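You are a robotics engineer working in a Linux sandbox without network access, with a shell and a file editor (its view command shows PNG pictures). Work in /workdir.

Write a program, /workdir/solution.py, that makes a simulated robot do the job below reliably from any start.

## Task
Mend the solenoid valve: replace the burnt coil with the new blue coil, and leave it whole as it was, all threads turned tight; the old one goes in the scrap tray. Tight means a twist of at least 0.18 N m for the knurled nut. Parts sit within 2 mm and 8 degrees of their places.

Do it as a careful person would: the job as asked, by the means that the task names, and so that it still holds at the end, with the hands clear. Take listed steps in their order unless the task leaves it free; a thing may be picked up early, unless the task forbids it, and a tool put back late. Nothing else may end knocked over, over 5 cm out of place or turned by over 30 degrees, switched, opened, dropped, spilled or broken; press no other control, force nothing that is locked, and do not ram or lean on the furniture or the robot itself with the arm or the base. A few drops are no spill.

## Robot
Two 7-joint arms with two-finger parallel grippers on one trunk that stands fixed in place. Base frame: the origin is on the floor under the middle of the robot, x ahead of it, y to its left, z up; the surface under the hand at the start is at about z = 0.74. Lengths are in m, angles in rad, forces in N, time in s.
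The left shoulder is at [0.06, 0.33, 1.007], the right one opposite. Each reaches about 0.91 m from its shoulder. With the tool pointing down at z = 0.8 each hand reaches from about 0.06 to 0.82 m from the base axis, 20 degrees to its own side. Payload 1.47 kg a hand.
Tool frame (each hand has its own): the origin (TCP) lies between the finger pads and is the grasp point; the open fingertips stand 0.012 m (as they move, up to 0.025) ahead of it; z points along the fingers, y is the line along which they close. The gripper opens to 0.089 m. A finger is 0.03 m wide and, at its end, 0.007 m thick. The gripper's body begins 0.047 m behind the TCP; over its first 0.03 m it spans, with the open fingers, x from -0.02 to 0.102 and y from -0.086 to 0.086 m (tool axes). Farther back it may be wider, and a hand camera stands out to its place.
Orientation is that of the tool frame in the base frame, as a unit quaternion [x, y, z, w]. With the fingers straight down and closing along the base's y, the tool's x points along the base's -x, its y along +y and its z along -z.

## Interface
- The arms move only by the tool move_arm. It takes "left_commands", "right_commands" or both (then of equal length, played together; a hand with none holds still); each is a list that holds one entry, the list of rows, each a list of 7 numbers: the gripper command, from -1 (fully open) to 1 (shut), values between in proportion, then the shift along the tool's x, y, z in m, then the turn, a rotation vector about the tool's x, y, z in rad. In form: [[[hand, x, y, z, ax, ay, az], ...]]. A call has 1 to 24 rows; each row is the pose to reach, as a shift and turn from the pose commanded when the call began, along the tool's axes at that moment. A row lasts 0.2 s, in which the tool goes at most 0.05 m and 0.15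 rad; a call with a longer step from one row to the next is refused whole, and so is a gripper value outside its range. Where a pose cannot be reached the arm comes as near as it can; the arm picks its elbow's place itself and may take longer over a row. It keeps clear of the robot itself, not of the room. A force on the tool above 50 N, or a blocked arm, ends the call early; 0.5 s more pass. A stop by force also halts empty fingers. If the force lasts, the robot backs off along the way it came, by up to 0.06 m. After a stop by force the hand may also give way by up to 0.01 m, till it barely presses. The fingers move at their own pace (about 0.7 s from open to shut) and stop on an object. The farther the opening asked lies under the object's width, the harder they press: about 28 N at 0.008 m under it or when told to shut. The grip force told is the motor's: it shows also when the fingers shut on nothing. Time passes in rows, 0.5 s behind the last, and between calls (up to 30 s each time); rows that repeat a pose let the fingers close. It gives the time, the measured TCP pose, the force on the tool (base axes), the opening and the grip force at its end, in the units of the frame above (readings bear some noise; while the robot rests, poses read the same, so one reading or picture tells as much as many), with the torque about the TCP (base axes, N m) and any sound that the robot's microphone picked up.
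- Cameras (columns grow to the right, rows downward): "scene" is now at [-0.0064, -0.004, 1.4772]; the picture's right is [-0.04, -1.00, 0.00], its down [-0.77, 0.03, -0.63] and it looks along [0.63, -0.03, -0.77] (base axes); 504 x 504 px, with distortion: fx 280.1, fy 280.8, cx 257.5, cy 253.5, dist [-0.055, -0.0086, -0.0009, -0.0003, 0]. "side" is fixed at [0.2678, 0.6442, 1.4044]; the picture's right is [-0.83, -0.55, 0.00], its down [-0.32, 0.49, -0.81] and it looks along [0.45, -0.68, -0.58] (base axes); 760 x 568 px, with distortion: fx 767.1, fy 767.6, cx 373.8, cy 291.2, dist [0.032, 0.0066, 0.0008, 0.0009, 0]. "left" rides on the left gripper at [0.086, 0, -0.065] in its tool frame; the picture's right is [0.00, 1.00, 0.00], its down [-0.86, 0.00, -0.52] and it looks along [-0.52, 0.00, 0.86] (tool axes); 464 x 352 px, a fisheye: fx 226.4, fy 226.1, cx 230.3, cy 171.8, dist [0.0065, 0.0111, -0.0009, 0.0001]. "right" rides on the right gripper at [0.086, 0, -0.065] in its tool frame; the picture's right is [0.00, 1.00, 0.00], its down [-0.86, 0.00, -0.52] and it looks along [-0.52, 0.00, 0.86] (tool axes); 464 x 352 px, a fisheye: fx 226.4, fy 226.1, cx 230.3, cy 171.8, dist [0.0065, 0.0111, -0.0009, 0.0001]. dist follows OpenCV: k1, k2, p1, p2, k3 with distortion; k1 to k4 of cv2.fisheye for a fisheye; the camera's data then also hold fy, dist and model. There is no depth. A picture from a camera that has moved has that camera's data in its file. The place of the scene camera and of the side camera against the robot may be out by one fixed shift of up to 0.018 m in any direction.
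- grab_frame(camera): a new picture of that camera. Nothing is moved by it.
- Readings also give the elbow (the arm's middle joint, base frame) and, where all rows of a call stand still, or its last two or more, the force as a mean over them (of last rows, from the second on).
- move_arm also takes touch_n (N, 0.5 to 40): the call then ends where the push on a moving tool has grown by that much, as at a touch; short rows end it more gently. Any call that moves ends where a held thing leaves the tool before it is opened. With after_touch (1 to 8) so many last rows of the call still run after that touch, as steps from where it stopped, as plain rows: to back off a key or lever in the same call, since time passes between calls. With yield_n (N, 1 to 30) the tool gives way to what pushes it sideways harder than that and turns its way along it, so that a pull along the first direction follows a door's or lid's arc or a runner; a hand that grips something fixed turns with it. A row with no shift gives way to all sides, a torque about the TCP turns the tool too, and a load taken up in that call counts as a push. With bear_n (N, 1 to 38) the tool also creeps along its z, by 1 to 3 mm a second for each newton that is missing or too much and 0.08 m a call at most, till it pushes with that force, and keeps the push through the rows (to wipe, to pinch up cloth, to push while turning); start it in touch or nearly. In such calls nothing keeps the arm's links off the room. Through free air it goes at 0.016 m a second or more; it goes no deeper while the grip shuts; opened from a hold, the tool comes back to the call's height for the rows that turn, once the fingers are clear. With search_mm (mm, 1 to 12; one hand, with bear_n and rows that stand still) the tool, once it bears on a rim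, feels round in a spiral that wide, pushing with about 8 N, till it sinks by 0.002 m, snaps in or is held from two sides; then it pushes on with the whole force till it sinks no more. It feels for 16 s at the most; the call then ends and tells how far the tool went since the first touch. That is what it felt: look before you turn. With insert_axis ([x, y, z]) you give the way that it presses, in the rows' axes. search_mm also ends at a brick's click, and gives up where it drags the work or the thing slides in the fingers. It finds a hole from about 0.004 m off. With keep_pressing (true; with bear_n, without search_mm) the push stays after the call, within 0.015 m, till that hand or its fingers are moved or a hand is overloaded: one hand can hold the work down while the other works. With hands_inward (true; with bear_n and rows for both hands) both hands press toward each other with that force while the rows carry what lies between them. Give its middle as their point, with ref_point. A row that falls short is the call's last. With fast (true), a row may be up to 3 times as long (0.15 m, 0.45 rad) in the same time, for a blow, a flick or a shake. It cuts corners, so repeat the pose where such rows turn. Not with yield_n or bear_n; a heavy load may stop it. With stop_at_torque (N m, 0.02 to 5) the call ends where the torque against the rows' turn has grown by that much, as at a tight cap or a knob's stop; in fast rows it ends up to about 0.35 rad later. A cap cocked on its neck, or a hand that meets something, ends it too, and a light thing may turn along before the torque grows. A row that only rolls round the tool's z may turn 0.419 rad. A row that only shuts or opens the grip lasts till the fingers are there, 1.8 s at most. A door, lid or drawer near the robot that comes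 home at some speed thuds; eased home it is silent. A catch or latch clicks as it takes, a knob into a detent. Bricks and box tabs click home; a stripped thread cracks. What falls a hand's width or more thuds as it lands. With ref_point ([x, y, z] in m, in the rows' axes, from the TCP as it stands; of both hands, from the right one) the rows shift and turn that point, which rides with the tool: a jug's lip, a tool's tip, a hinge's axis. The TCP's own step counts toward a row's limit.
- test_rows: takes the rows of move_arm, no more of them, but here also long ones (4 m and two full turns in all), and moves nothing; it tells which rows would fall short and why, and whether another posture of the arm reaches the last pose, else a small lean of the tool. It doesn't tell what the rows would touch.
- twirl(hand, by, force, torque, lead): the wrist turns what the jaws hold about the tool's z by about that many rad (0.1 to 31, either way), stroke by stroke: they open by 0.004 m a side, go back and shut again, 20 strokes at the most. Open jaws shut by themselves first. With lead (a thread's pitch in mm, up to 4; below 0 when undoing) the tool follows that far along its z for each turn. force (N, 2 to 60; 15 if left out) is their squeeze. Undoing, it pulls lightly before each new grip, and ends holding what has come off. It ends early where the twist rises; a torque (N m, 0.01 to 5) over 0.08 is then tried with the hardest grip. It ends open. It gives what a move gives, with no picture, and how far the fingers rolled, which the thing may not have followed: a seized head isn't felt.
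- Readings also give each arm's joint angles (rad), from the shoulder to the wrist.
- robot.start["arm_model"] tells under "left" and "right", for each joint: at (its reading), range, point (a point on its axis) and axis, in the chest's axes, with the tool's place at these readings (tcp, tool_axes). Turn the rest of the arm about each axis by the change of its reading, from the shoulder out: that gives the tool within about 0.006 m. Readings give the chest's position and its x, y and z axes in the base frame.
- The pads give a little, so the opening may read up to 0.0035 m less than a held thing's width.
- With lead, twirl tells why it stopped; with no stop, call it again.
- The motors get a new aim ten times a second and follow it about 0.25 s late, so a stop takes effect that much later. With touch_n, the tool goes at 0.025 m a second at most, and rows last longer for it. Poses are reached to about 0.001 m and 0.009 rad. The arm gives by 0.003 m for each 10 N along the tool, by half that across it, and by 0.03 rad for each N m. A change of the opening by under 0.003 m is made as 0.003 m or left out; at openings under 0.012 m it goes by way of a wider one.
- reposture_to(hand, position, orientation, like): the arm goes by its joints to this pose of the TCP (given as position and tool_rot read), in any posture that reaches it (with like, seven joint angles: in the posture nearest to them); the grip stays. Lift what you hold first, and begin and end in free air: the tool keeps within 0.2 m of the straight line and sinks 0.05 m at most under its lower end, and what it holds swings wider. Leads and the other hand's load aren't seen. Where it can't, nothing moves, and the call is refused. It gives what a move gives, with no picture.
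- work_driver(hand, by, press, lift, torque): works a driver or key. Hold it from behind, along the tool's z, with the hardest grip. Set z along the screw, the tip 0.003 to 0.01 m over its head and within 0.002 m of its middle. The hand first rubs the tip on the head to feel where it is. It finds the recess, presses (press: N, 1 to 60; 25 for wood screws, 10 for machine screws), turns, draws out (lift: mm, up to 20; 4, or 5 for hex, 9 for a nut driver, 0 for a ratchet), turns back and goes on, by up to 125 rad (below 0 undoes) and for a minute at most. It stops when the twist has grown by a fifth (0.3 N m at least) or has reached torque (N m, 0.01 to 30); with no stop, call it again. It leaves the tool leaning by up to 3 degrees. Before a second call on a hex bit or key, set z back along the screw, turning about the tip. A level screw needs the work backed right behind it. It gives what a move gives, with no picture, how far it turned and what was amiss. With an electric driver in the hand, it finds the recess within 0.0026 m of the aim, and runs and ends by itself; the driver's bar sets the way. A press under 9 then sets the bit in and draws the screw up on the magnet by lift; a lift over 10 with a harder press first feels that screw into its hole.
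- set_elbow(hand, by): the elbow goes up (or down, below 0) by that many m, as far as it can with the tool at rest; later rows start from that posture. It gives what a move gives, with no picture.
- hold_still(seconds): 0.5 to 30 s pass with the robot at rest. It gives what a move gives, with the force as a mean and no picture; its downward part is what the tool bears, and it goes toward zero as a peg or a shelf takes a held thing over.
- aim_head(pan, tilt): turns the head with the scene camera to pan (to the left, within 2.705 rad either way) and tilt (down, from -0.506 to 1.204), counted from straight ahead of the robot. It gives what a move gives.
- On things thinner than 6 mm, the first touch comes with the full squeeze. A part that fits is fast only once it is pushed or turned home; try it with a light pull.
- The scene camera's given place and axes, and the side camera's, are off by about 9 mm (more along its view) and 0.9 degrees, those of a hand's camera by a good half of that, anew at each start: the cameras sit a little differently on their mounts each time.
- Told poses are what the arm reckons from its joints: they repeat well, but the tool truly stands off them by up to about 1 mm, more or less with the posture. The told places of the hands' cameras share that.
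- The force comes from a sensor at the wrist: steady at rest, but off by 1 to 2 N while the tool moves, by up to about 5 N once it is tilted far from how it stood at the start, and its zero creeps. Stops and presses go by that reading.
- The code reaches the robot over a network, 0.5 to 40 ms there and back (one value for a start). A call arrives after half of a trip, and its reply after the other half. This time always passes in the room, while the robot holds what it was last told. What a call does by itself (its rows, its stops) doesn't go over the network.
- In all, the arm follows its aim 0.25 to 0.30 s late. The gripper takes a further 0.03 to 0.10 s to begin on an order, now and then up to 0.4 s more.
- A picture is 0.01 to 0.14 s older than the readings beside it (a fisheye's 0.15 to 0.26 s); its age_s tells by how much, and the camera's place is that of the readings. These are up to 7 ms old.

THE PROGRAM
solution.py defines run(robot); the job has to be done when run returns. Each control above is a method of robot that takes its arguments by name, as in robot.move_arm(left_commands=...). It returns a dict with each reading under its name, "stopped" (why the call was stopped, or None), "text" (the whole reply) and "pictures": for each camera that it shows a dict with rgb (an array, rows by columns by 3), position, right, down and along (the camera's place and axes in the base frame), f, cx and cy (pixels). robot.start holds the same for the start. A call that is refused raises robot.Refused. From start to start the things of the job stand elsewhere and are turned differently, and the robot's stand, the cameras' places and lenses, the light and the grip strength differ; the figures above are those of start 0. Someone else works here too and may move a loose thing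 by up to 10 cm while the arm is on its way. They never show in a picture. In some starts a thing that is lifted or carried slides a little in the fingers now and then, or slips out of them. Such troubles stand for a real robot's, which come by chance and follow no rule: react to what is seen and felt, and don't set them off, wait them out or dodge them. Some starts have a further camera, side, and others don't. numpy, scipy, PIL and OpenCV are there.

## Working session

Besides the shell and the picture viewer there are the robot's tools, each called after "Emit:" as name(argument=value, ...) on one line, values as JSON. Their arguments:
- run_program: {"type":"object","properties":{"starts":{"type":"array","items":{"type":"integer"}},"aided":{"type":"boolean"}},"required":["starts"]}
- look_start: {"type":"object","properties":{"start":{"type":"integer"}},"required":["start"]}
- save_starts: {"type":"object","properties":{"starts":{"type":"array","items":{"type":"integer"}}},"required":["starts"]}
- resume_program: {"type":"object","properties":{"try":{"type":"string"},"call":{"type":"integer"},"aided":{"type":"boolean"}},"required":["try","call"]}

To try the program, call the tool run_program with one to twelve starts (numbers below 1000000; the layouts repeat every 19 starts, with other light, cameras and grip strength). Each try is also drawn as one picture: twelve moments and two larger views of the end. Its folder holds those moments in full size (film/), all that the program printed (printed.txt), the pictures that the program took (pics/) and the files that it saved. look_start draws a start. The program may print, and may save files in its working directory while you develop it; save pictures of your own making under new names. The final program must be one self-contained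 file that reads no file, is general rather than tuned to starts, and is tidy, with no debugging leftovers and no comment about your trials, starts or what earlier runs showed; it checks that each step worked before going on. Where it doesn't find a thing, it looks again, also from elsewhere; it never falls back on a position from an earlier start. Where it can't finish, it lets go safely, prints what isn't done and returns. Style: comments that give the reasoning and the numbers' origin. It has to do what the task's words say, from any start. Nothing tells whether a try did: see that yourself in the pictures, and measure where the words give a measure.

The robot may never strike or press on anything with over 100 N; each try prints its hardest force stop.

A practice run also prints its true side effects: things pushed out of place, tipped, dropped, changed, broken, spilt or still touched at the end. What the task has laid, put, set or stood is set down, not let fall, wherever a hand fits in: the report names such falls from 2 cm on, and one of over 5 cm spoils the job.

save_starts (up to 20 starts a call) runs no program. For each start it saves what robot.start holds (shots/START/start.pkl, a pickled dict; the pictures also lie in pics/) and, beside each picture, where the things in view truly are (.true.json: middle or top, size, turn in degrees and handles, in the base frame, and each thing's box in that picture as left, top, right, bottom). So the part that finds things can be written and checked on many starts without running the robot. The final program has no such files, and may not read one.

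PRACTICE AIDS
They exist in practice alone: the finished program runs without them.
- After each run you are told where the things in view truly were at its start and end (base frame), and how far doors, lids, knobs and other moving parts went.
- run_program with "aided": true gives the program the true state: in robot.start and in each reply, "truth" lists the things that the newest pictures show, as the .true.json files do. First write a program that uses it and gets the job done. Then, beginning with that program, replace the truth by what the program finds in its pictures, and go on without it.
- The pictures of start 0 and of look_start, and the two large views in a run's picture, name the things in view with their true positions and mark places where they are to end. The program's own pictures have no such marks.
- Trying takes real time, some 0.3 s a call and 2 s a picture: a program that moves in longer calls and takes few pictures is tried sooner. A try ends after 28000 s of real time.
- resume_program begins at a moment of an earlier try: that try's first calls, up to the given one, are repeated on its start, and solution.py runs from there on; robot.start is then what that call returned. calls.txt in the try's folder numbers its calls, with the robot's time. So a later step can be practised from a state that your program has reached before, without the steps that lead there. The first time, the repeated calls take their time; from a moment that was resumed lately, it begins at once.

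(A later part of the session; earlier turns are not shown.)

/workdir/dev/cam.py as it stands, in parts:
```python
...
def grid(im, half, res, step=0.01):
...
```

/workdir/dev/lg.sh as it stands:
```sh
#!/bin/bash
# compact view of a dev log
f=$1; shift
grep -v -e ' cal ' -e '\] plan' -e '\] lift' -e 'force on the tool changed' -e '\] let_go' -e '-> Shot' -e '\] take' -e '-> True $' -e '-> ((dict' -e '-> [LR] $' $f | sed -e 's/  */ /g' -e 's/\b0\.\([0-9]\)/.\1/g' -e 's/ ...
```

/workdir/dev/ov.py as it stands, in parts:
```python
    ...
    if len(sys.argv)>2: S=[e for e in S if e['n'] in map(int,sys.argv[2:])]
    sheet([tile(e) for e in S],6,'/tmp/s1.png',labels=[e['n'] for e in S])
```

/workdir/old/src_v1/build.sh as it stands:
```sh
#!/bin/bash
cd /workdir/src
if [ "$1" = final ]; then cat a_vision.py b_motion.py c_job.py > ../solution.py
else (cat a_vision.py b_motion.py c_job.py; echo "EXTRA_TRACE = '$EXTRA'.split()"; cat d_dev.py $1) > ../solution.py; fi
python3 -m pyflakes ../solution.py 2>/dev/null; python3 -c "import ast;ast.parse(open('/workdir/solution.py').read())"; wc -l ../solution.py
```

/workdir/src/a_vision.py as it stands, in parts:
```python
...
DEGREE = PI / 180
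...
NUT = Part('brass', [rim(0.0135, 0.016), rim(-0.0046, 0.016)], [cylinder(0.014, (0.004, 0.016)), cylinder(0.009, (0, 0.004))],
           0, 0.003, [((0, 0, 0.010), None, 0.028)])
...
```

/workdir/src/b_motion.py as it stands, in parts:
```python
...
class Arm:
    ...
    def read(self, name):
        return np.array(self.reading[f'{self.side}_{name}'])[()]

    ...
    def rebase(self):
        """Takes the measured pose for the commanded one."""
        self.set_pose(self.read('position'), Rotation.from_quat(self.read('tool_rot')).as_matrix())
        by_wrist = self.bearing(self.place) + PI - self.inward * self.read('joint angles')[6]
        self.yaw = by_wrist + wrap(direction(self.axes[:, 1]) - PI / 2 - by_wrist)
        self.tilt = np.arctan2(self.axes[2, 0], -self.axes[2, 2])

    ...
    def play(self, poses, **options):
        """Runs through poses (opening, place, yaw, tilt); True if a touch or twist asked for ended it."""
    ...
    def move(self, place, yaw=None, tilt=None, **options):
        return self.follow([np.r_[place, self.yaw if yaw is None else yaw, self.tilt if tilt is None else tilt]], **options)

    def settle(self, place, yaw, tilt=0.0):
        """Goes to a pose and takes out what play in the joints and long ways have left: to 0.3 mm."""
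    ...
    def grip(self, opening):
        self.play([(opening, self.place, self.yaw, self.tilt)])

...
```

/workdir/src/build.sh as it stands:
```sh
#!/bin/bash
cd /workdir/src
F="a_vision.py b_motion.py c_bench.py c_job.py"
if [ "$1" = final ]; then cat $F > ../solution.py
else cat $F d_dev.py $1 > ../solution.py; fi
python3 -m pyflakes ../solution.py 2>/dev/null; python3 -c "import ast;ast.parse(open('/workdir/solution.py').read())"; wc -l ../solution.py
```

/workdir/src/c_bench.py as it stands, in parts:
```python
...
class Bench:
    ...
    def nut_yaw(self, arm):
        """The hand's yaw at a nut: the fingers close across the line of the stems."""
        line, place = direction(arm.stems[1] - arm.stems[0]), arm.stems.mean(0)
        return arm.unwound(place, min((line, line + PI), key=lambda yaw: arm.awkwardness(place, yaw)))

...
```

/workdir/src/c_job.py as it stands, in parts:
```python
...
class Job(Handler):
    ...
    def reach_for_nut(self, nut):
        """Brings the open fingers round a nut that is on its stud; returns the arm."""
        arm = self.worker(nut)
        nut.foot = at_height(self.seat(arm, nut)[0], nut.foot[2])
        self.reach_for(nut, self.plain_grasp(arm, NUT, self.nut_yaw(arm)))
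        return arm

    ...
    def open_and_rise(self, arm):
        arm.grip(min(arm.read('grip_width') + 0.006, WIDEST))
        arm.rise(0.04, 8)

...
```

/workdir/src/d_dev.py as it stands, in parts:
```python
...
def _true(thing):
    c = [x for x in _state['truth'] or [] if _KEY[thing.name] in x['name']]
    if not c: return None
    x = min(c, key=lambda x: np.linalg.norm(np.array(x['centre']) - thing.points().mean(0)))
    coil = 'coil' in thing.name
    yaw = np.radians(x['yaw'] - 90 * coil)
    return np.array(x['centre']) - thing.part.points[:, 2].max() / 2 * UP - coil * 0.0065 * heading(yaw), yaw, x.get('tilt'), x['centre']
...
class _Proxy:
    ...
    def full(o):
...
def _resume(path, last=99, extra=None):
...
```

Emit:
run_program(starts=[1], aided=true)

```text
start 1: the program ran to its end; ended at 6341 s after 5933 calls; force stops 0; side effects: none; picture: runs/024_start1/film.png
truly, at the start (base frame, m): grey coil middle [0.62, 0.201, 0.801], turned -90.0 degrees; blue coil middle [0.687, 0.003, 0.761], turned -109.0 degrees; clamp bridge middle [0.627, 0.165, 0.838], turned -90.0 degrees; knurled nut middle [0.627, 0.201, 0.84], turned -90.0 degrees; knurled nut middle [0.627, 0.129, 0.84], turned -90.0 degrees; burnt coil middle [0.62, 0.129, 0.801], turned -90.0 degrees; scrap tray inside top [0.561, -0.16, 0.744], turned -83.0 degrees; scrap tray middle [0.561, -0.16, 0.755], turned -83.0 degrees
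truly, at the end (base frame, m): grey coil middle [0.62, 0.201, 0.801], turned -90.0 degrees; blue coil middle [0.62, 0.129, 0.801], turned -90.0 degrees; clamp bridge middle [0.627, 0.165, 0.838], turned -90.0 degrees; knurled nut middle [0.627, 0.201, 0.84], turned -5.0 degrees; knurled nut middle [0.627, 0.129, 0.84], turned 33.0 degrees; burnt coil middle [0.551, -0.169, 0.765], turned -120.0 degrees; scrap tray inside top [0.561, -0.16, 0.744], turned -83.0 degrees; ribbed parts board middle [0.627, 0.395, 0.75], turned -90.0 degrees; scrap tray middle [0.561, -0.16, 0.755], turned -83.0 degrees
Trying again: the nut does not get tight.
Trying again: the nut does not get tight.
Trying again: the nut does not get tight.
Trying again: the nut does not get tight.
Trying again: the nut does not get tight.
Trying again: the nut does not get tight.
Trying again: the nut does not get tight.
Trying again: the nut does not get tight.
Trying again: the nut does not get tight.
Trying again: the nut does not get tight.
Trying again: the nut does not get tight.
The valve is mended.
```

```bash
cd /workdir && W=200 dev/lg.sh runs/024_start1/dev.txt | head -230
```

```text
STEP 0 at call 0
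[0 t0] survey
[4 t6] overview
[5 t6] learn_camera L [.6475 .1362 .848 .6472 .2127 .848 ]
[29 t37] feel_height L
[35 t45] rise -.0400 3 -> True [.6268 .2004 .8736] F [ .2 -.1 1.1] q2 -.089 -> .7406363756653549
[38 t50] learn_camera R [.6274 .1286 0. .6273 .2006 0. ]
[65 t87] map_valve L (Shot Shot Shot Shot Shot Shot) -> (array([1., 0.]), np.float64(3.143682074994454), [('left', array([.6274, .1286, .6273, .2006])), ('right', array([.6266, .1295, .6261, .2015]))]
STEP 1 at call 65
[65 t87] find_tray
[65 t87] overview
STEP 2 at call 69
[69 t92] find_new_coil
[69 t92] overview
[70 t92] locate new coil R
m blue pic 73 at [.6865 .0055 .7406] -> .87 .59 [ 5.1 -4.9] 160 -> new coil [.6916 .0006 .7406] yaw 160 lean 0 ERR [-1.5 -.3 .6] dyaw -1 TRUE [.687, .003, .761] tilt 0
STEP 3 at call 73
[73 t98] remove_nut nut
[73 t98] reach_for nut (L 1.5729 .0000 [0. 0. .0278] .0280 .0340)
m brass pic 80 at [.6274 .1286 .8326] -> .85 .65 [-.1 -.3] 0
m brass pic 80 at [.6274 .1286 .8322] -> .86 .65 [-.2 0. ] 0
m brass pic 80 at [.6274 .1286 .8322] -> .86 .63 [-.2 -0. ] 0
[82 t112] rise -.0226 3 -> False [.6278 .1285 .8594] F [-.1 -.3 -.2] q2 .166
[199 t272] hold L nut .0280
ATTACH nut [ 0. 0. 27.8] yaw 0 -> w .0281 f 20.9
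[200 t273] rise .0150 12 -> False [.6272 .1287 .886 ] F [-.2 -.3 -1. ] q2 .058
[201 t274] put_aside L
[201 t274] set_down L [.46 .21 .7406] 2.2710 .0000
[204 t281] rise .0276 8 -> False [.4595 .209 .7954] F [-.4 -.5 .1] q2 .058
STEP 4 at call 205
[205 t283] remove_nut nut
[205 t283] reach_for nut (L 1.5729 .0000 [0. 0. .0278] .0280 .0340)
m brass pic 209 at [.6273 .2006 .8326] -> .81 .64 [ .2 -.3] 0
m brass pic 209 at [.6273 .2006 .8322] -> .82 .63 [.2 0. ] 0
m brass pic 209 at [.6273 .2006 .8322] -> .82 .64 [.2 0. ] 0
[214 t293] rise -.0226 3 -> False [.6269 .2 .8605] F [-.6 -.3 -.5] q2 .086
[331 t451] hold L nut .0280
ATTACH nut [ 0. 0. 27.8] yaw -0 -> w .0285 f 21.1
[332 t452] rise .0150 12 -> False [.6279 .2009 .8869] F [-.5 -.8 -1. ] q2 -.042
[333 t453] put_aside L
[333 t453] set_down L [.46 .28 .7406] 2.2710 .0000
[336 t460] rise .0275 8 -> False [.4612 .2812 .7952] F [-.7 -.7 -.8] q2 -.066
STEP 5 at call 337
[337 t461] remove bridge -> (L 3.1437 .0000 [0. 0. .033] .0140 .0260) 
[337 t461] fetch bridge (L) None -> (L 3.1437 .0000 [0. 0. .033] .0140 .0260) 
[337 t461] reach_for bridge (L 3.1437 .0000 [0. 0. .033] .0140 .0260)
[343 t470] rise -.0249 3 -> False [.6278 .1645 .86 ] F [-.6 -.3 -.5] q2 -.038
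[346 t474] hold L bridge .0140
ATTACH bridge [-.2 -.2 33.1] yaw 90 -> w .0141 f 22.2
[347 t475] rise .0210 12 -> False [.6266 .1646 .8815] F [-.5 -.3 -1.1] q2 -.042 -> (L 3.1456 .0000 [0. 0. .033] .0140 .0260) 
[348 t476] put_aside L
[348 t476] set_down L [.42 .1 .7406] 3.1456 .0000
[351 t483] rise .0300 8 -> False [.4204 .0998 .8037] F [-.8 .4 -.6] q2 .066
STEP 6 at call 352
[352 t485] remove seal ring -> (L 1.3090 .0000 [0. 0. .0256] .0280 .0340) 
[352 t485] fetch seal ring (L) None -> (L 1.3090 .0000 [0. 0. .0256] .0280 .0340) 
[352 t485] reach_for seal ring (L 1.3090 .0000 [0. 0. .0256] .0280 .0340)
[358 t494] rise -.0168 3 -> False [.6272 .1286 .8458] F [-.3 -.5 .5] q2 .162
[363 t500] hold L seal ring .0280
ATTACH seal ring [-.2 -.9 25.9] yaw -180 -> w .0262 f 3.3
[364 t501] rise .0260 12 -> False [.6265 .129 .8746] F [-.9 -.2 -.8] q2 .166 -> (L 1.3142 .0000 [0. 0. .0256] .0280 .0340) 
[365 t503] put_aside L
[365 t503] set_down L [.51 .34 .7406] 1.5926 .0000
[368 t509] rise .0187 8 -> False [.5095 .3395 .7852] F [-.6 -.3 -.6] q2 .044
STEP 7 at call 369
[369 t511] scrap -> (L 1.3090 .0000 [0. 0. .048] .0390 .0510) 
[369 t511] fetch burnt coil (L R) [ .5545 -.1714 .7446] -> (L 1.3090 .0000 [0. 0. .048] .0390 .0510) 
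[369 t511] reach_for burnt coil (L 1.3090 .0000 [0. 0. .048] .0390 .0510)
[375 t520] rise -.0265 3 -> False [.6269 .1283 .8279] F [-1. -.5 -.6] q2 .19
[380 t526] hold L burnt coil .0390
ATTACH burnt coil [-.6 -.4 48.3] yaw -180 -> w .0372 f 16.8
[381 t527] rise .0680 12 -> False [.6271 .1283 .8971] F [-.9 -.4 -2.7] q2 .211 -> (L 1.3070 .0000 [0. 0. .048] .0390 .0510) 
[382 t531] set_down L [ .5545 -.1714 .7446] .7854
[385 t537] rise .0321 8 -> False [ .5563 -.1723 .8252] F [-.8 .1 -.7] q2 .319
[386 t539] find_tray L
STEP 8 at call 389
[389 t542] install new coil
[389 t542] fetch new coil (L) [.6274 .1286 .7806] 3.1437
[389 t542] locate new coil L
m blue pic 392 at [.6875 0. .7406] -> .80 .68 [ 6. -.7] 1 -> new coil [ .6935 -.0007 .7406] yaw 161 lean 0 ERR [ .3 -1.5 .6] dyaw -0 TRUE [.687, .003, .761] tilt 0
[392 t546] shift new coil
[392 t546] reach_for new coil (R 5.7596 -.1745 [.0036 0. .0357] .0390 .0550)
m blue pic 399 at [ .6935 -.0007 .7406] -> .79 .58 [-1.7 1.6] -1
[404 t565] rise -.0403 3 -> False [.6899 .0014 .7761] F [ .7 -.6 .2] q2 .232
[409 t571] hold R new coil .0390
ATTACH new coil [ 3.9 -.6 35.7] yaw 160 -> w .038 f 18.3
HELD new coil [ 3.9 -.6 35.7] TRUE [ 2.8 .1 36.6] dyaw -1 tilt 0
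m blue pic 412 at [.6918 .0009 .7406] -> .51 .31 [-.2 -.5] -1
ATTACH new coil [ 3.8 -1. 35.7] yaw 159
[412 t574] rise .0150 12 -> False [.6898 .0024 .7919] F [ .3 -.6 -1.4] q2 .236
[413 t575] put_aside R [.45 0. 0. ] .0000
[413 t575] set_down R [ .44 -.04 .7406] 3.7931 .0000
[416 t583] rise .0471 8 -> False [ .4391 -.0433 .827 ] F [ .1 -.4 .5] q2 .08
[417 t585] locate new coil L
m blue pic 423 at [ .4413 -.0425 .7406] -> .85 .64 [-2.2 -1.7] 4 -> new coil [ .4391 -.0442 .7406] yaw 51 lean 0 ERR [ .2 -1.2 .6] dyaw 0 TRUE [.443, -.038, .761] tilt 0 -> (L 4.4506 .0000 [0. 0. .048
[423 t596] reach_for new coil (L 4.4506 .0000 [0. 0. .048] .0390 .0510)
m blue pic 428 at [ .4391 -.0442 .7406] -> .76 .60 [-.5 -.2] -0
[433 t611] rise -.0265 3 -> False [ .4388 -.0446 .7887] F [-1.1 -.1 -.8] q2 -.054
[438 t618] hold L new coil .0390
ATTACH new coil [ 0. -.6 47.3] yaw 51 -> w .0384 f 19.5
HELD new coil [ 0. -.6 47.3] TRUE [ 1.8 .3 48. ] dyaw 0 tilt 0
m blue pic 441 at [ .4385 -.0445 .7407] -> .38 .19 None
[441 t620] rise .0150 12 -> False [ .4386 -.0437 .8038] F [-1. .1 -2.4] q2 -.054 -> (L 4.4514 .0000 [0. 0. .048] .0390 .0510) 
[442 t621] fit L [.6274 .1286 .7806] 6.7034
HELD new coil [ 0. -.6 47.3] TRUE [ 1.1 .4 47.9] dyaw 0 tilt 0
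m blue pic 446 at [.6279 .1286 .8566] -> .58 .39 [-1.9 -.7] 0
m blue pic 446 at [.6279 .1286 .8549] -> .66 .36 [-.2 .2] -0
m blue pic 446 at [.6279 .1286 .8549] -> .65 .37 [-.1 .3] -0
ATTACH new coil [ 0. -.6 49. ] yaw -180
[450 t637] rise -.0700 5 -> True [.6282 .1289 .8281] F [-.7 -.6 -.5] q2 .311
[452 t642] rise .0313 8 -> False [.628 .1289 .8596] F [-.9 .1 -.6] q2 .321
[454 t645] check_seat L new coil
m blue pic 456 at [.6274 .1286 .7806] -> .53 .37 [-.7 -.9] 0 -> True SEAT new coil [.6274 .1286 .7806] yaw -180 lean 0 ERR [ .9 -.4 .6] dyaw 0 TRUE [.62, .129, .801] tilt 0
STEP 9 at call 456
[456 t646] install seal ring
[456 t646] fetch seal ring (L) [.6274 .1286 .8226] 3.1437
[456 t646] locate seal ring L
m green pic 459 at [.51 .34 .7406] -> .86 .73 [.2 .8] 0 -> seal ring [.5102 .3408 .7406] yaw -164 lean 0 ERR [ 1.2 -.2 1.1] dyaw -90 TRUE [.509, .341, .742] tilt 0 -> (L 1.5708 .0000 [0. 0. .0256] .02
[459 t650] reach_for seal ring (L 1.5708 .0000 [0. 0. .0256] .0280 .0340)
m green pic 463 at [.5102 .3408 .7406] -> .86 .60 [-.5 -.5] 0
[468 t659] rise -.0168 3 -> True [.5098 .3396 .7652] F [-1.5 .1 0. ] q2 .122
[471 t663] hold L seal ring .0280
ATTACH seal ring [ .1 -0. 25.5] yaw -164 -> w .0262 f 4.2
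HELD seal ring [ .1 -0. 25.5] TRUE [-.5 .8 25.6] dyaw -90 tilt 0
m green pic 474 at [.5098 .3404 .7406] -> .80 .48 [-.2 -.1] 0
ATTACH seal ring [ .2 .1 25.5] yaw -164
[474 t666] rise .0150 12 -> False [.5096 .3404 .7805] F [-.5 .5 -.9] q2 .127 -> (L 1.5722 .0000 [0. 0. .0256] .0280 .0340) 
[475 t667] fit L [.6274 .1286 .8226] 1.3090
HELD seal ring [ .2 .1 25.5] TRUE [-1. .3 26.4] dyaw -90 tilt 1
m green pic 478 at [.6278 .1288 .8544] -> .78 .43 [ 0. -.1] 0
m green pic 478 at [.6278 .1288 .8544] -> .78 .43 [ .1 -0. ] 0
m green pic 478 at [.6278 .1288 .8544] -> .78 .41 [0. 0.] 0
[482 t676] rise -.0275 5 -> True [.6278 .1288 .8475] F [-.8 .3 -.2] q2 .269
[484 t679] rise .0190 8 -> False [.6278 .1286 .8666] F [-.9 -.1 -.9] q2 .276
[486 t681] check_seat L seal ring
m green pic 488 at [.6274 .1286 .8226] -> .71 .46 [.2 .3] 0 -> True SEAT seal ring [.6274 .1286 .8226] yaw -180 lean 0 ERR [-.6 -.4 1.1] dyaw -90 TRUE [.628, .129, .824] tilt 0
STEP 10 at call 488
[488 t682] install bridge
[488 t682] fetch bridge (L) [.6274 .1646 .8276] 1.5729
[488 t682] locate bridge L
m red pic 491 at [.4213 .0988 .7406] -> .83 .72 [-.8 .8] 0 -> bridge [.4205 .0996 .7406] yaw 90 lean 0 ERR [ .5 -.4 1.1] dyaw -180 TRUE [.42, .1, .751] tilt 0 -> (L 3.1491 .0000 [0. 0. .033] .0140 .02
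[491 t685] reach_for bridge (L 3.1491 .0000 [0. 0. .033] .0140 .0260)
m red pic 495 at [.4205 .0996 .7406] -> .83 .68 [-.3 -.1] -0
[500 t697] rise -.0249 3 -> False [.4196 .0988 .7741] F [-.9 .1 -.2] q2 .354
[505 t703] hold L bridge .0140
ATTACH bridge [-.6 -.8 32.6] yaw 90 -> w .0141 f 17.9
HELD bridge [-.6 -.8 32.6] TRUE [-.8 -.4 32.9] dyaw -180 tilt 0
m red pic 508 at [.4202 .0994 .7408] -> .84 .56 [-.2 -.8] -0
ATTACH bridge [-.8 0. 32.6] yaw 90
[508 t706] rise .0150 12 -> False [.4205 .0988 .7888] F [-1.1 .1 -1.6] q2 .372 -> (L 3.1476 .0000 [0. 0. .033] .0140 .0260) 
[509 t707] fit L [.6274 .1646 .8276] 3.1441
HELD bridge [-.8 0. 32.6] TRUE [-1.8 .3 33.3] dyaw -180 tilt 1
m red pic 512 at [.627 .1652 .8562] -> .73 .50 [-.2 0. ] 0
m red pic 512 at [.627 .1652 .8565] -> .71 .47 [-.1 .2] -0
m red pic 512 at [.627 .1652 .8566] -> .71 .46 [-0. .1] 0
[516 t716] rise -.0235 5 -> True [.6283 .1649 .8606] F [-1.3 0. -.5] q2 .243
[518 t718] rise .0307 8 -> False [.6277 .1639 .8911] F [-1.3 .1 -.9] q2 .248
[520 t721] check_seat L bridge
m red pic 522 at [.6274 .1646 .8276] -> .58 .44 [-.3 -0. ] 0 -> True SEAT bridge [.6274 .1646 .8276] yaw 90 lean 0 ERR [ .4 -.4 1.1] dyaw -180 TRUE [.627, .165, .838] tilt 0
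STEP 11 at call 522
[522 t722] install_nut nut
[522 t722] start_nut nut
[522 t722] fetch nut (L) [.6274 .1286 .8496]
[522 t722] locate nut L
m brass pic 525 at [.46 .21 .7406] -> .90 .77 [-.4 -.5] 0 -> nut [.4596 .2095 .7406] yaw 0 lean 0 ERR [ .6 -.5 .6] dyaw 11 TRUE [.459, .21, .748] tilt 0 -> (L 1.3090 .0000 [0. 0. .0278] .0280 .0340) 
[525 t727] reach_for nut (L 1.3090 .0000 [0. 0. .0278] .0280 .0340)
m brass pic 529 at [.4596 .2095 .7406] -> .76 .62 [-.2 -.4] 0
[531 t733] rise -.0226 3 -> False [.4592 .2091 .7681] F [-1.5 0. -.6] q2 .356
[536 t739] hold L nut .0280
ATTACH nut [ 0. .4 27.6] yaw 0 -> w .0285 f 22.1
HELD nut [ 0. .4 27.6] TRUE [-.2 -0. 28.1] dyaw 11 tilt 0
m brass pic 539 at [.4595 .2089 .7405] -> .82 .50 [ .4 -.2] 0
ATTACH nut [ .1 -.1 27.6] yaw 0
[539 t740] rise .0150 12 -> False [.4591 .2089 .7832] F [-1.1 .5 -1.3] q2 .372 -> (L 1.3126 .0000 [0. 0. .0278] .0280 .0340) 
[540 t742] fit L [.6274 .1286 .8396] 2.2710
HELD nut [ .1 -.1 27.6] TRUE [-.5 .1 28.2] dyaw 11 tilt 0
m brass pic 543 at [.6265 .1276 .8556] -> .84 .58 [-.6 .3] 0
m brass pic 543 at [.6265 .1276 .8562] -> .84 .53 [-.1 -.2] 0
m brass pic 543 at [.6265 .1276 .8562] -> .83 .54 [-.2 -.2] 0
[547 t750] rise -.0114 5 -> True [.6274 .1288 .8676] F [-1.2 .6 -.7] q2 .323
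STOP 549 stopped in row 8 (left hand): the torque grew by the amount asked; the commanded pose is now the measured one [.6273, .1286, .8674]
[550 t756] rise .0278 8 -> False [.6274 .1282 .8949] F [-1.2 .2 -1.1] q2 .464
[551 t758] reach_for nut (L 1.5729 .0000 [0. 0. .0278] .0280 .0340)
m brass pic 555 at [.6274 .1286 .8396] -> .84 .68 [-0. -.2] 0
m brass pic 555 at [.6274 .1286 .8394] -> .85 .68 [-0. -0.] 0
m brass pic 555 at [.6274 .1286 .8394] -> .85 .69 [-0. -0.] 0
[560 t766] rise -.0228 3 -> False [.6274 .1283 .8672] F [-1. .5 -.6] q2 .436
STOP 647 stopped in row 5 (left hand): the torque grew by the amount asked; the commanded pose is now the measured one [.6274, .1289, .8588]
[648 t926] rise .0400 8 -> False [.6276 .1286 .8994] F [-1.4 -.4 -1.1] q2 .4
STEP 12 at call 649
[649 t928] install_nut nut
[649 t928] start_nut nut
[649 t928] fetch nut (L) [.6273 .2006 .8496]
[649 t928] locate nut L
m brass pic 652 at [.4625 .2812 .7406] -> .92 .76 [-.2 .1] 0 -> nut [.4623 .2814 .7406] yaw -0 lean 0 ERR [.3 .4 .6] dyaw 14 TRUE [.462, .281, .748] tilt 0 -> (L 1.5708 .0000 [0. 0. .0278] .0280 .0340
[652 t931] reach_for nut (L 1.5708 .0000 [0. 0. .0278] .0280 .0340)
m brass pic 656 at [.4623 .2814 .7406] -> .82 .69 [-.4 -.7] 0
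[661 t941] rise -.0226 3 -> False [.4618 .2802 .7679] F [-1.1 .2 -.9] q2 .333
[666 t947] hold L nut .0280
ATTACH nut [-.7 0. 27.8] yaw -0 -> w .0277 f 20.0
HELD nut [-.7 0. 27.8] TRUE [-1. .8 28.3] dyaw 14 tilt 0
m brass pic 669 at [.4618 .2807 .7405] -> .84 .51 [-0. .3] 0
ATTACH nut [-1. 0. 27.8] yaw -0
[669 t949] rise .0150 12 -> False [.4626 .28 .784 ] F [-.7 -.1 -1.6] q2 .349 -> (L 1.5651 .0000 [0. 0. .0278] .0280 .0340) 
[670 t950] fit L [.6273 .2006 .8396] 2.2710
HELD nut [-1. 0. 27.8] TRUE [-1.2 .6 28.2] dyaw 14 tilt 0
m brass pic 673 at [.6275 .2012 .8564] -> .83 .64 [-.5 .6] 0
m brass pic 673 at [.6275 .2012 .8571] -> .82 .61 [-0. -0.] 0
m brass pic 673 at [.6275 .2012 .8571] -> .82 .60 [-0. -0.] 0
[677 t959] rise -.0109 5 -> True [.6282 .2002 .8678] F [-1.3 -.1 -.4] q2 .363
STOP 679 stopped in row 2 (left hand): the torque grew by the amount asked; the commanded pose is now the measured one [.6281, .2002, .8678]
[680 t962] rise .0276 8 -> False [.628 .1996 .8957] F [-.7 .2 -1.2] q2 .37
[681 t964] reach_for nut (L 1.5729 .0000 [0. 0. .0278] .0280 .0340)
m brass pic 685 at [.6273 .2006 .8396] -> .67 .61 [ .1 -0. ] 0
m brass pic 685 at [.6273 .2006 .8396] -> .67 .61 [.1 0. ] 0
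m brass pic 685 at [.6273 .2006 .8396] -> .67 .61 [ .1 -0. ] 0
[690 t974] rise -.0227 3 -> False [.6275 .2002 .8674] F [-1.2 0. -1.2] q2 .464
STOP 777 stopped in row 10 (left hand): the torque grew by the amount asked; the commanded pose is now the measured one [.6271, .2001, .8593]
[778 t1135] rise .0400 8 -> False [.6269 .1997 .8999] F [-1.7 .2 -1.6] q2 .546
STEP 13 at call 779
[782 t1141] tighten nut
[782 t1141] reach_for nut (L 1.5729 .0000 [0. 0. .0278] .0280 .0340)
m brass pic 786 at [.6274 .1286 .8326] -> .86 .62 [ 0. -.5] 0
m brass pic 786 at [.6274 .1286 .832 ] -> .87 .60 [.1 0. ] 0
m brass pic 786 at [.6274 .1286 .832 ] -> .87 .59 [ .1 -0. ] 0
[791 t1152] rise -.0226 3 -> False [.6272 .1289 .8599] F [-1.1 .5 -1. ] q2 .169
!! Mishap the nut does not get tight
[1247 t1600] back_off
[1248 t1601] rise .0400 8 -> False [.6277 .1285 .8992] F [-1.2 .9 -1.5] q2 .127
```

```bash
cd /workdir && wc -l runs/024_start1/torque.txt && python3 - <<'E'
import numpy as np, matplotlib
matplotlib.use('Agg')
import matplotlib.pyplot as p
d=np.loadtxt('runs/024_start1/torque.txt')
f,a=p.subplots(3,1,figsize=(16,10))
for ax,sl in zip(a,(slice(0,400),slice(400,1200),slice(-500,None))):
    ax.plot(d[sl,0],d[sl,2],'.-'); ax.plot(d[sl,0],d[sl,4]/100,'r'); ax.plot(d[sl,0],(d[sl,1]-d[sl,1].mean())/5,'g'); ax.grid()
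p.savefig('/tmp/s1.png')
E
```

```text
5111 runs/024_start1/torque.txtTraceback (most recent call last):
  File "<stdin>", line 1, in <module>
ModuleNotFoundError: No module named 'matplotlib'
```

```bash
cd /workdir && head -130 runs/024_start1/torque.txt | awk '{printf "%s:%s/%s/%s  ", $1,$2,$3,$5; if (NR%6==0) print ""}'; echo; cat > dev/plot.py <<'E'
import numpy as np, cv2
def plot(panels, out='/tmp/s1.png', W=1500, H=300):
    ims=[]
    for series,(lo,hi),step in panels:
        im=np.full((H,W,3),255,np.uint8)
        x0=min(np.min(s[0]) for s in series); x1=max(np.max(s[0]) for s in series)
        X=lambda x:(40+(np.asarray(x)-x0)/(x1-x0+1e-9)*(W-50)); Y=lambda y:(H-(np.asarray(y)-lo)/(hi-lo)*H)
        for g in np.arange(np.ceil(lo/step)*step,hi,step):
            cv2.line(im,(0,int(Y(g))),(W,int(Y(g))),(210,210,210)); cv2.putText(im,'%.2f'%g,(0,int(Y(g))),0,.35,(0,0,0))
        for g in np.linspace(x0,x1,11): cv2.putText(im,'%.4g'%g,(int(X(g))-15,H-3),0,.35,(0,0,0))
        for s,c in zip(series,[(200,0,0),(0,0,220),(0,150,0),(0,0,0)]):
            p=np.int32(np.c_[X(s[0]),Y(s[1])]); cv2.polylines(im,[p],False,c,1,cv2.LINE_AA)
        ims.append(im)
    cv2.imwrite(out,np.vstack(ims))
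E
python3 - <<'E'
import sys; sys.path.insert(0,'dev')
from plot import *
d=np.loadtxt('runs/024_start1/torque.txt')
plot([([(d[sl,0],d[sl,2]),(d[sl,0],d[sl,4]/100),(d[sl,0],(d[sl,1]-d[sl,1].mean())/5)],(-.2,.45),.1) for sl in (slice(0,460),slice(460,1400),slice(-900,None))])
E
```

```text
783:-1.164/0.02/0.1  784:-1.164/0.03/0.2  785:-1.164/0.03/0.0  787:-1.166/0.02/0.0  788:-1.166/0.02/0.1  789:-1.166/0.03/0.0  
790:-1.173/0.02/0.2  791:-1.162/0.03/0.0  792:-1.161/0.03/0.1  793:-1.161/0.03/0.1  794:-1.159/0.03/0.0  795:-1.162/0.03/0.1  
796:-1.162/0.03/0.1  797:-0.552/0.02/0.1  798:-0.555/0.02/0.1  799:-0.555/0.02/0.2  800:-0.555/0.02/0.0  801:-0.555/0.02/0.1  
802:-0.555/0.02/0.0  803:-0.555/0.03/17.2  804:-0.625/0.28/17.0  805:-0.627/0.14/16.9  806:-0.628/0.16/17.4  807:-0.63/0.03/17.1  
808:-0.63/0.19/16.5  809:-0.695/0.25/17.1  810:-0.696/0.26/16.9  811:-0.698/0.12/17.3  812:-0.698/0.14/17.0  813:-0.698/0.2/17.7  
814:-0.726/0.29/17.9  815:-0.728/0.24/17.5  816:-0.73/0.17/17.2  817:-0.73/0.16/17.6  818:-0.73/0.07/16.8  819:-0.752/0.27/17.6  
820:-0.754/0.21/17.8  821:-0.756/0.19/17.8  822:-0.756/0.13/17.6  823:-0.756/0.11/17.5  824:-0.782/0.23/17.6  825:-0.784/0.13/18.4  
826:-0.785/0.11/17.7  827:-0.785/0.1/17.9  828:-0.785/0.18/18.5  829:-0.808/0.21/17.9  830:-0.812/0.12/17.6  831:-0.812/0.18/17.3  
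832:-0.813/0.06/17.6  833:-0.813/0.02/18.0  834:-0.838/0.24/18.1  835:-0.841/0.14/18.2  836:-0.841/0.07/18.4  837:-0.843/0.16/18.5  
838:-0.843/0.11/18.1  839:-0.866/0.23/17.7  840:-0.867/0.13/18.5  841:-0.869/0.03/18.5  842:-0.869/0.11/18.5  843:-0.869/0.06/18.2  
844:-0.894/0.22/18.2  845:-0.897/0.07/18.8  846:-0.897/0.16/18.5  847:-0.899/0.01/18.1  848:-0.899/0.02/18.1  849:-0.922/0.17/18.8  
850:-0.955/0.11/18.8  851:-0.955/0.02/0.1  852:-0.606/0.03/0.0  853:-0.604/0.03/0.1  854:-0.604/0.03/0.0  855:-0.604/0.03/0.0  
856:-0.604/0.03/0.0  857:-0.604/0.03/0.0  858:-0.606/0.0/21.3  859:-0.63/0.15/16.7  860:-0.649/0.19/16.2  861:-0.681/0.24/16.3  
862:-0.682/0.16/16.5  863:-0.684/0.04/16.6  864:-0.684/0.13/16.4  865:-0.686/0.15/16.3  866:-0.702/0.27/15.7  867:-0.705/0.3/16.5  
868:-0.707/0.15/16.6  869:-0.709/0.07/17.2  870:-0.709/0.11/16.4  871:-0.738/0.28/16.9  872:-0.74/0.2/16.3  873:-0.74/0.15/17.0  
874:-0.742/0.16/17.2  875:-0.742/0.07/16.9  876:-0.766/0.2/17.2  877:-0.794/0.21/17.5  878:-0.817/0.2/18.2  879:-0.846/0.2/17.6  
880:-0.873/0.24/18.0  881:-0.874/0.21/18.2  882:-0.876/0.07/18.3  883:-0.876/0.11/18.3  884:-0.876/0.14/18.3  885:-0.878/0.03/0.0  
886:-0.648/0.02/0.0  887:-0.651/0.02/0.0  888:-0.651/0.03/0.1  889:-0.651/0.03/0.1  890:-0.651/0.03/0.1  891:-0.651/0.03/0.1  
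892:-0.651/0.08/16.5  893:-0.672/0.18/17.2  894:-0.698/0.27/16.9  895:-0.7/0.12/16.8  896:-0.702/0.22/16.7  897:-0.702/0.21/16.6  
898:-0.703/0.17/16.6  899:-0.719/0.31/16.8  900:-0.723/0.16/16.9  901:-0.724/0.1/17.1  902:-0.724/0.08/17.0  903:-0.724/0.16/16.3  
904:-0.754/0.24/17.4  905:-0.756/0.14/17.4  906:-0.756/0.16/17.2  907:-0.757/0.18/17.0  908:-0.757/0.09/17.3  909:-0.778/0.24/17.3  
910:-0.78/0.15/17.1  911:-0.782/0.21/17.6  912:-0.782/0.1/17.7  913:-0.784/0.12/17.4  
```

View /tmp/s1.png

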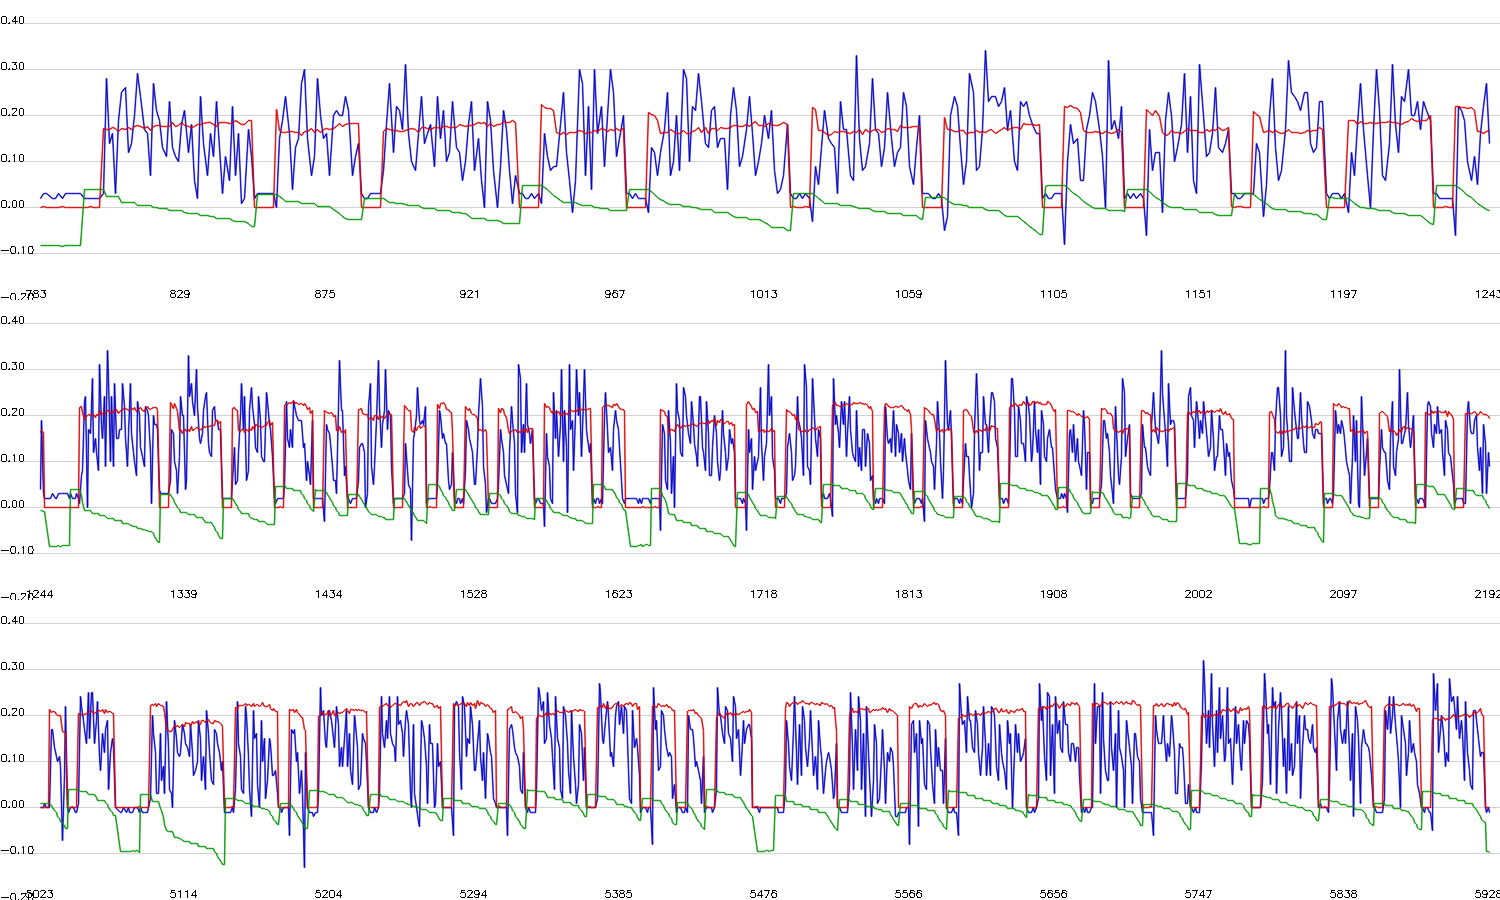

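```bash
cd /workdir && grep -l twirl runs/*/calls.txt; for f in $(grep -l twirl runs/*/calls.txt); do d=$(dirname $f); echo == $d; grep twirl $f | head -5 | cut -c1-200; grep -i -e twirl -e rolled -e twist $d/printed.txt | head -8 | cut -c1-330; done; ls runs/024_start1/ | tr '\n' ' '; grep -h -o "f [0-9.]*$" runs/022_start*/dev.txt | sort | uniq -c | tail -40 | tr '\n' ' '
```

```text
runs/003_start0/calls.txt
runs/020_start0/calls.txt
runs/021_start0/calls.txt
== runs/003_start0
7 50.9 s twirl
 clock: 50.9 | position: [0.6275, 0.0822, 0.8733] | tool_rot: [0.981, -0.193, 0.002, -0.013] | ft_force: [0.0, -0.1, 0.1] | mean force: [0.22, 0.01, 0.59] | ft_torque: [0.02, 0.01, 0.0] | grip_width: 0.0 | finger_force: 22.8 | fingers rolled: -4.363 | strokes: 2 | stopped: the grip shut on nothing
== runs/020_start0
874 1182.8 s twirl
fingers rolled: 0.175
stopped: the twist at the wrist rose to the torque asked for
== runs/021_start0
845 1149.2 s twirl
852 1167.7 s twirl
856 1182.9 s twirl
863 1201.3 s twirl
870 1220.5 s twirl
0.18 1149.2 ['fingers rolled: 0.017', 'strokes: 2', 'stopped: the twist at the wrist rose to the torque asked for'] the twist at the wrist rose to the torque asked for [0.627, 0.0791, 0.8601] 94 0.0429 0.407 [-80.0, -70.0]
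0.24 1167.7 ['fingers rolled: 0.017', 'strokes: 2', 'stopped: the twist at the wrist rose to the torque asked for'] the twist at the wrist rose to the torque asked for [0.6272, 0.0778, 0.8603] 94 0.0429 0.403 [-80.0, -70.0]
0.3 1182.9 ['fingers rolled: 0.175', 'strokes: 2', 'stopped: the twist at the wrist rose to the torque asked for'] the twist at the wrist rose to the torque asked for [0.6274, 0.0785, 0.8604] 92 0.0429 0.407 [-80.0, -71.0]
0.3 1201.3 ['fingers rolled: 0.017', 'strokes: 2', 'stopped: the twist at the wrist rose to the torque asked for'] the twist at the wrist rose to the torque asked for [0.6271, 0.0792, 0.8605] 93 0.0429 0.398 [-80.0, -71.0]
0.36 1220.5 ['head pan, tilt: [-0.042, 0.887]', 'fingers rolled: 0.506', 'strokes: 2'] None [0.6272, 0.0786, 0.859] 74 0.0433 0.456 [-80.0, -71.0]
0.45 1233.2 ['head pan, tilt: [-0.042, 0.887]', 'fingers rolled: 0.506', 'strokes: 1'] None [0.6271, 0.0789, 0.8604] 76 0.0425 0.45 [-80.0, -71.0]
['stopped', 'text', 'clock', 'chest position', 'chest axes', 'head pan, tilt', 'fingers rolled', 'strokes', 'truth', 'pictures']
calls.txt dev.txt film film.png pics poses.pkl printed.txt shots.pkl solution.py state_205.pkl state_337.pkl state_352.pkl state_3523.pkl state_369.pkl state_389.pkl state_456.pkl state_488.pkl state_522.pkl state_649.pkl state_65.pkl state_69.pkl state_73.pkl state_779.pkl torque.txt       1 f 17.6       2 f 18.0       1 f 18.3       1 f 20.8       1 f 21.1       1 f 21.5       2 f 22.2       1 f 22.6       1 f 22.7       1 f 23.7       1 f 23.9       2 f 24.0       1 f 24.2       1 f 25.1       1 f 25.3       2 f 27.0       1 f 27.1       2 f 27.2       2 f 27.3       4 f 27.4       2 f 27.5       1 f 27.6       3 f 27.7       1 f 27.8       1 f 27.9       3 f 28.0 
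```

```bash
cd /workdir && cat > /tmp/x1.py <<'E'
def _extra(job):
    def test():
        nut = job.nuts[0]
        arm = job.reach_for_nut(nut)
        def ny():
            job.robot.grab_frame(camera='left')
            return round(_true(nut)[1] / DEGREE)
        place, mid, free = arm.place, job.nut_yaw(arm), arm.opening
        print('start', ny())
        for rep in range(2):
            arm.move(place, mid - 0.3); zero = arm.read('ft_torque')[2]
            arm.grip(NUT.width - NUT.pinch)
            out = []
            for k in range(14):
                arm.move(place, arm.yaw + 0.04)
                out.append(f"{arm.read('ft_torque')[2] - zero:.2f}/{ny()}")
            print('undo', *out)
            out = []
            for k in range(22):
                arm.move(place, arm.yaw - 0.03)
                out.append(f"{arm.read('ft_torque')[2] - zero:.2f}/{ny()}")
            print('do', *out, arm.read('finger_force'))
            arm.grip(free)
            for g, (rows, by) in enumerate([(10, 0.3), (10, 0.3), (3, 0.3), (3, 0.3), (24, 0.6), (24, 0.6), (2, 0.6), (2, 0.6)]):
                arm.move(place, mid + 0.4 - 0.04 * g)
                arm.grip(0.0 if g % 2 else NUT.width - NUT.pinch)
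                f = arm.read('finger_force')
                arm.play([(arm.opening, place, y, 0.0) for y in np.linspace(arm.yaw, arm.yaw - by, rows + 1)[1:]])
                print(' ', rows, by, f, arm.read('finger_force'), f"{arm.read('ft_torque')[2] - zero:.2f}", ny())
                arm.grip(free)
        for tq in (0.18, 0.22, 0.26, 0.3):
            r = job.robot.twirl(hand='left', by=0.5, force=60, torque=tq, lead=1.25)
            print('twirl', tq, r['fingers rolled'], r['strokes'], r['stopped'], ny())
            arm.reading = r; arm.rebase(); arm.opening = arm.read('grip_width'); arm.settle(place, mid)
    return [('test', test)]
_resume('/workdir/runs/024_start1/state_73.pkl', -1, _extra)
E
src/build.sh /tmp/x1.py; sed -n 70,76p runs/024_start1/calls.txt
```

```text
1621 ../solution.py
70 92.6 s grab_frame
71 96.8 s move_arm
72 98.5 s move_arm
73 98.5 s grab_frame
74 99.5 s move_arm
75 101.1 s move_arm
76 102.8 s reposture_to
```

Emit:
resume_program(try="024_start1", call=73, aided=true)

```text
start 1: the program ran to its end; ended at 362 s after 277 calls; force stops 0; side effects: none; picture: runs/025_start1/film.png
truly, at the start (base frame, m): grey coil middle [0.62, 0.201, 0.801], turned -90.0 degrees; blue coil middle [0.687, 0.003, 0.761], turned -109.0 degrees; clamp bridge middle [0.627, 0.165, 0.838], turned -90.0 degrees; knurled nut middle [0.627, 0.201, 0.84], turned -90.0 degrees; knurled nut middle [0.627, 0.129, 0.84], turned -90.0 degrees; burnt coil middle [0.62, 0.129, 0.801], turned -90.0 degrees; scrap tray inside top [0.561, -0.16, 0.744], turned -83.0 degrees; scrap tray middle [0.561, -0.16, 0.755], turned -83.0 degrees
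truly, at the end (base frame, m): grey coil middle [0.62, 0.201, 0.801], turned -90.0 degrees; blue coil middle [0.687, 0.003, 0.761], turned -109.0 degrees; clamp bridge middle [0.627, 0.165, 0.838], turned -90.0 degrees; knurled nut middle [0.627, 0.201, 0.84], turned -90.0 degrees; knurled nut middle [0.627, 0.129, 0.84], turned -110.0 degrees; burnt coil middle [0.62, 0.129, 0.801], turned -90.0 degrees; scrap tray inside top [0.561, -0.16, 0.744], turned -83.0 degrees; ribbed parts board middle [0.627, 0.395, 0.75], turned -90.0 degrees; scrap tray middle [0.561, -0.16, 0.755], turned -83.0 degrees
start -90
undo -0.03/-88 -0.06/-86 -0.03/-83 -0.02/-81 -0.01/-79 -0.01/-77 0.00/-74 -0.01/-72 -0.01/-70 -0.01/-67 -0.01/-65 0.01/-63 -0.01/-61 -0.01/-58
do 0.03/-60 0.03/-62 0.03/-63 0.04/-65 0.04/-67 0.03/-68 0.04/-70 0.03/-72 0.04/-74 0.04/-75 0.04/-77 0.05/-79 0.05/-81 0.05/-82 0.05/-84 0.09/-86 0.08/-87 0.05/-89 0.08/-91 0.16/-92 0.13/-94 0.17/-96 16.7
  10 0.3 21.0 16.4 0.24 -99
  10 0.3 28.1 27.5 0.15 -101
  3 0.3 21.8 16.3 0.23 -103
  3 0.3 27.6 28.3 0.31 -105
  24 0.6 21.5 17.8 0.11 -105
  24 0.6 28.1 28.2 0.20 -109
  2 0.6 22.0 21.8 0.15 -110
  2 0.6 27.7 27.4 0.07 -110
undo -0.13/-110 -0.10/-109 -0.09/-109 0.00/-109 -0.17/-109 -0.23/-109 -0.26/-109 -0.24/-109 -0.23/-109 -0.15/-109 -0.21/-109 -0.16/-109 -0.15/-109 -0.15/-109
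do 0.20/-109 0.18/-109 0.18/-109 0.17/-109 0.12/-109 0.10/-109 0.09/-109 0.04/-109 0.04/-109 0.17/-109 0.22/-109 0.30/-109 0.26/-109 0.25/-109 0.23/-109 0.23/-109 0.20/-109 0.18/-109 0.18/-109 0.16/-109 0.15/-109 0.13/-109 18.1
  10 0.3 17.1 17.8 0.13 -109
  10 0.3 27.6 27.7 0.15 -110
  3 0.3 19.3 19.6 0.05 -110
  3 0.3 27.7 27.7 0.02 -110
  24 0.6 21.3 17.7 0.15 -110
  24 0.6 27.8 27.9 0.09 -110
  2 0.6 22.0 21.8 0.14 -110
  2 0.6 28.0 27.9 0.07 -111
twirl 0.18 0.017 2 the twist at the wrist rose to the torque asked for -110
twirl 0.22 0.017 2 the twist at the wrist rose to the torque asked for -110
twirl 0.26 0.017 2 the twist at the wrist rose to the torque asked for -110
twirl 0.3 0.017 2 the twist at the wrist rose to the torque asked for -110
The valve is mended.
```

```bash
cd /workdir && cat > /tmp/x1.py <<'E'
def _extra(job):
    def test():
      for n, nut in enumerate(job.nuts):
        arm = job.reach_for_nut(nut)
        def ny():
            job.robot.grab_frame(camera='left')
            return round(_true(nut)[1] / DEGREE)
        place, mid, free = arm.place, job.nut_yaw(arm), arm.opening
        def turn(by, rows, **k):
            return arm.play([(arm.opening, place, y, 0.0) for y in np.linspace(arm.yaw, arm.yaw + by, rows + 1)[1:]], **k)
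        def loosen():
            for _ in range(8):
                arm.move(place, mid - 0.3); arm.grip(0.0); turn(0.25, 3); arm.grip(free)
                if ny() > -82: break
            print('loose', ny())
        print('start', ny())
        if n == 0:
            for rows in (24, 8):
                loosen()
                out = []
                for tq in (0.1, 0.15, 0.2, 0.2, 0.25, 0.25, 0.25, 0.3, 0.3, 0.3):
                    arm.move(place, mid + 0.3); zero = arm.read('ft_torque')[2]; arm.grip(0.0); y = arm.yaw
                    s = turn(-0.6, rows, stop_at_torque=tq)
                    out.append(f"{tq}:{'S' if s else '-'} {(y - arm.yaw) / DEGREE:.0f}d {arm.read('ft_torque')[2] - zero:.2f} {ny()} |")
                    arm.grip(free)
                print('stop', rows, *out)
        else:
            loosen()
            arm.move(place, mid + 0.5); zero = arm.read('ft_torque')[2]; arm.grip(0.0)
            out = []
            for k in range(36):
                turn(-0.03, 1)
                out.append(f"{arm.read('ft_torque')[2] - zero:.2f}/{ny()}")
            print('do', *out, arm.read('finger_force')); arm.grip(free)
            loosen()
            for tq in (0.1, 0.14, 0.18, 0.22, 0.26, 0.3, 0.3, 0.34):
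                arm.settle(place, mid)
                r = job.robot.twirl(hand='left', by=0.5, force=60, torque=tq, lead=1.25)
                print('twirl', tq, r['fingers rolled'], r['strokes'], (r['stopped'] or '')[:25], ny())
                arm.reading = r; arm.rebase(); arm.opening = arm.read('grip_width')
        job.open_and_rise(arm)
    return [('test', test)]
_resume('/workdir/runs/024_start1/state_73.pkl', -1, _extra)
E
src/build.sh /tmp/x1.py
```

```text
1628 ../solution.py
```

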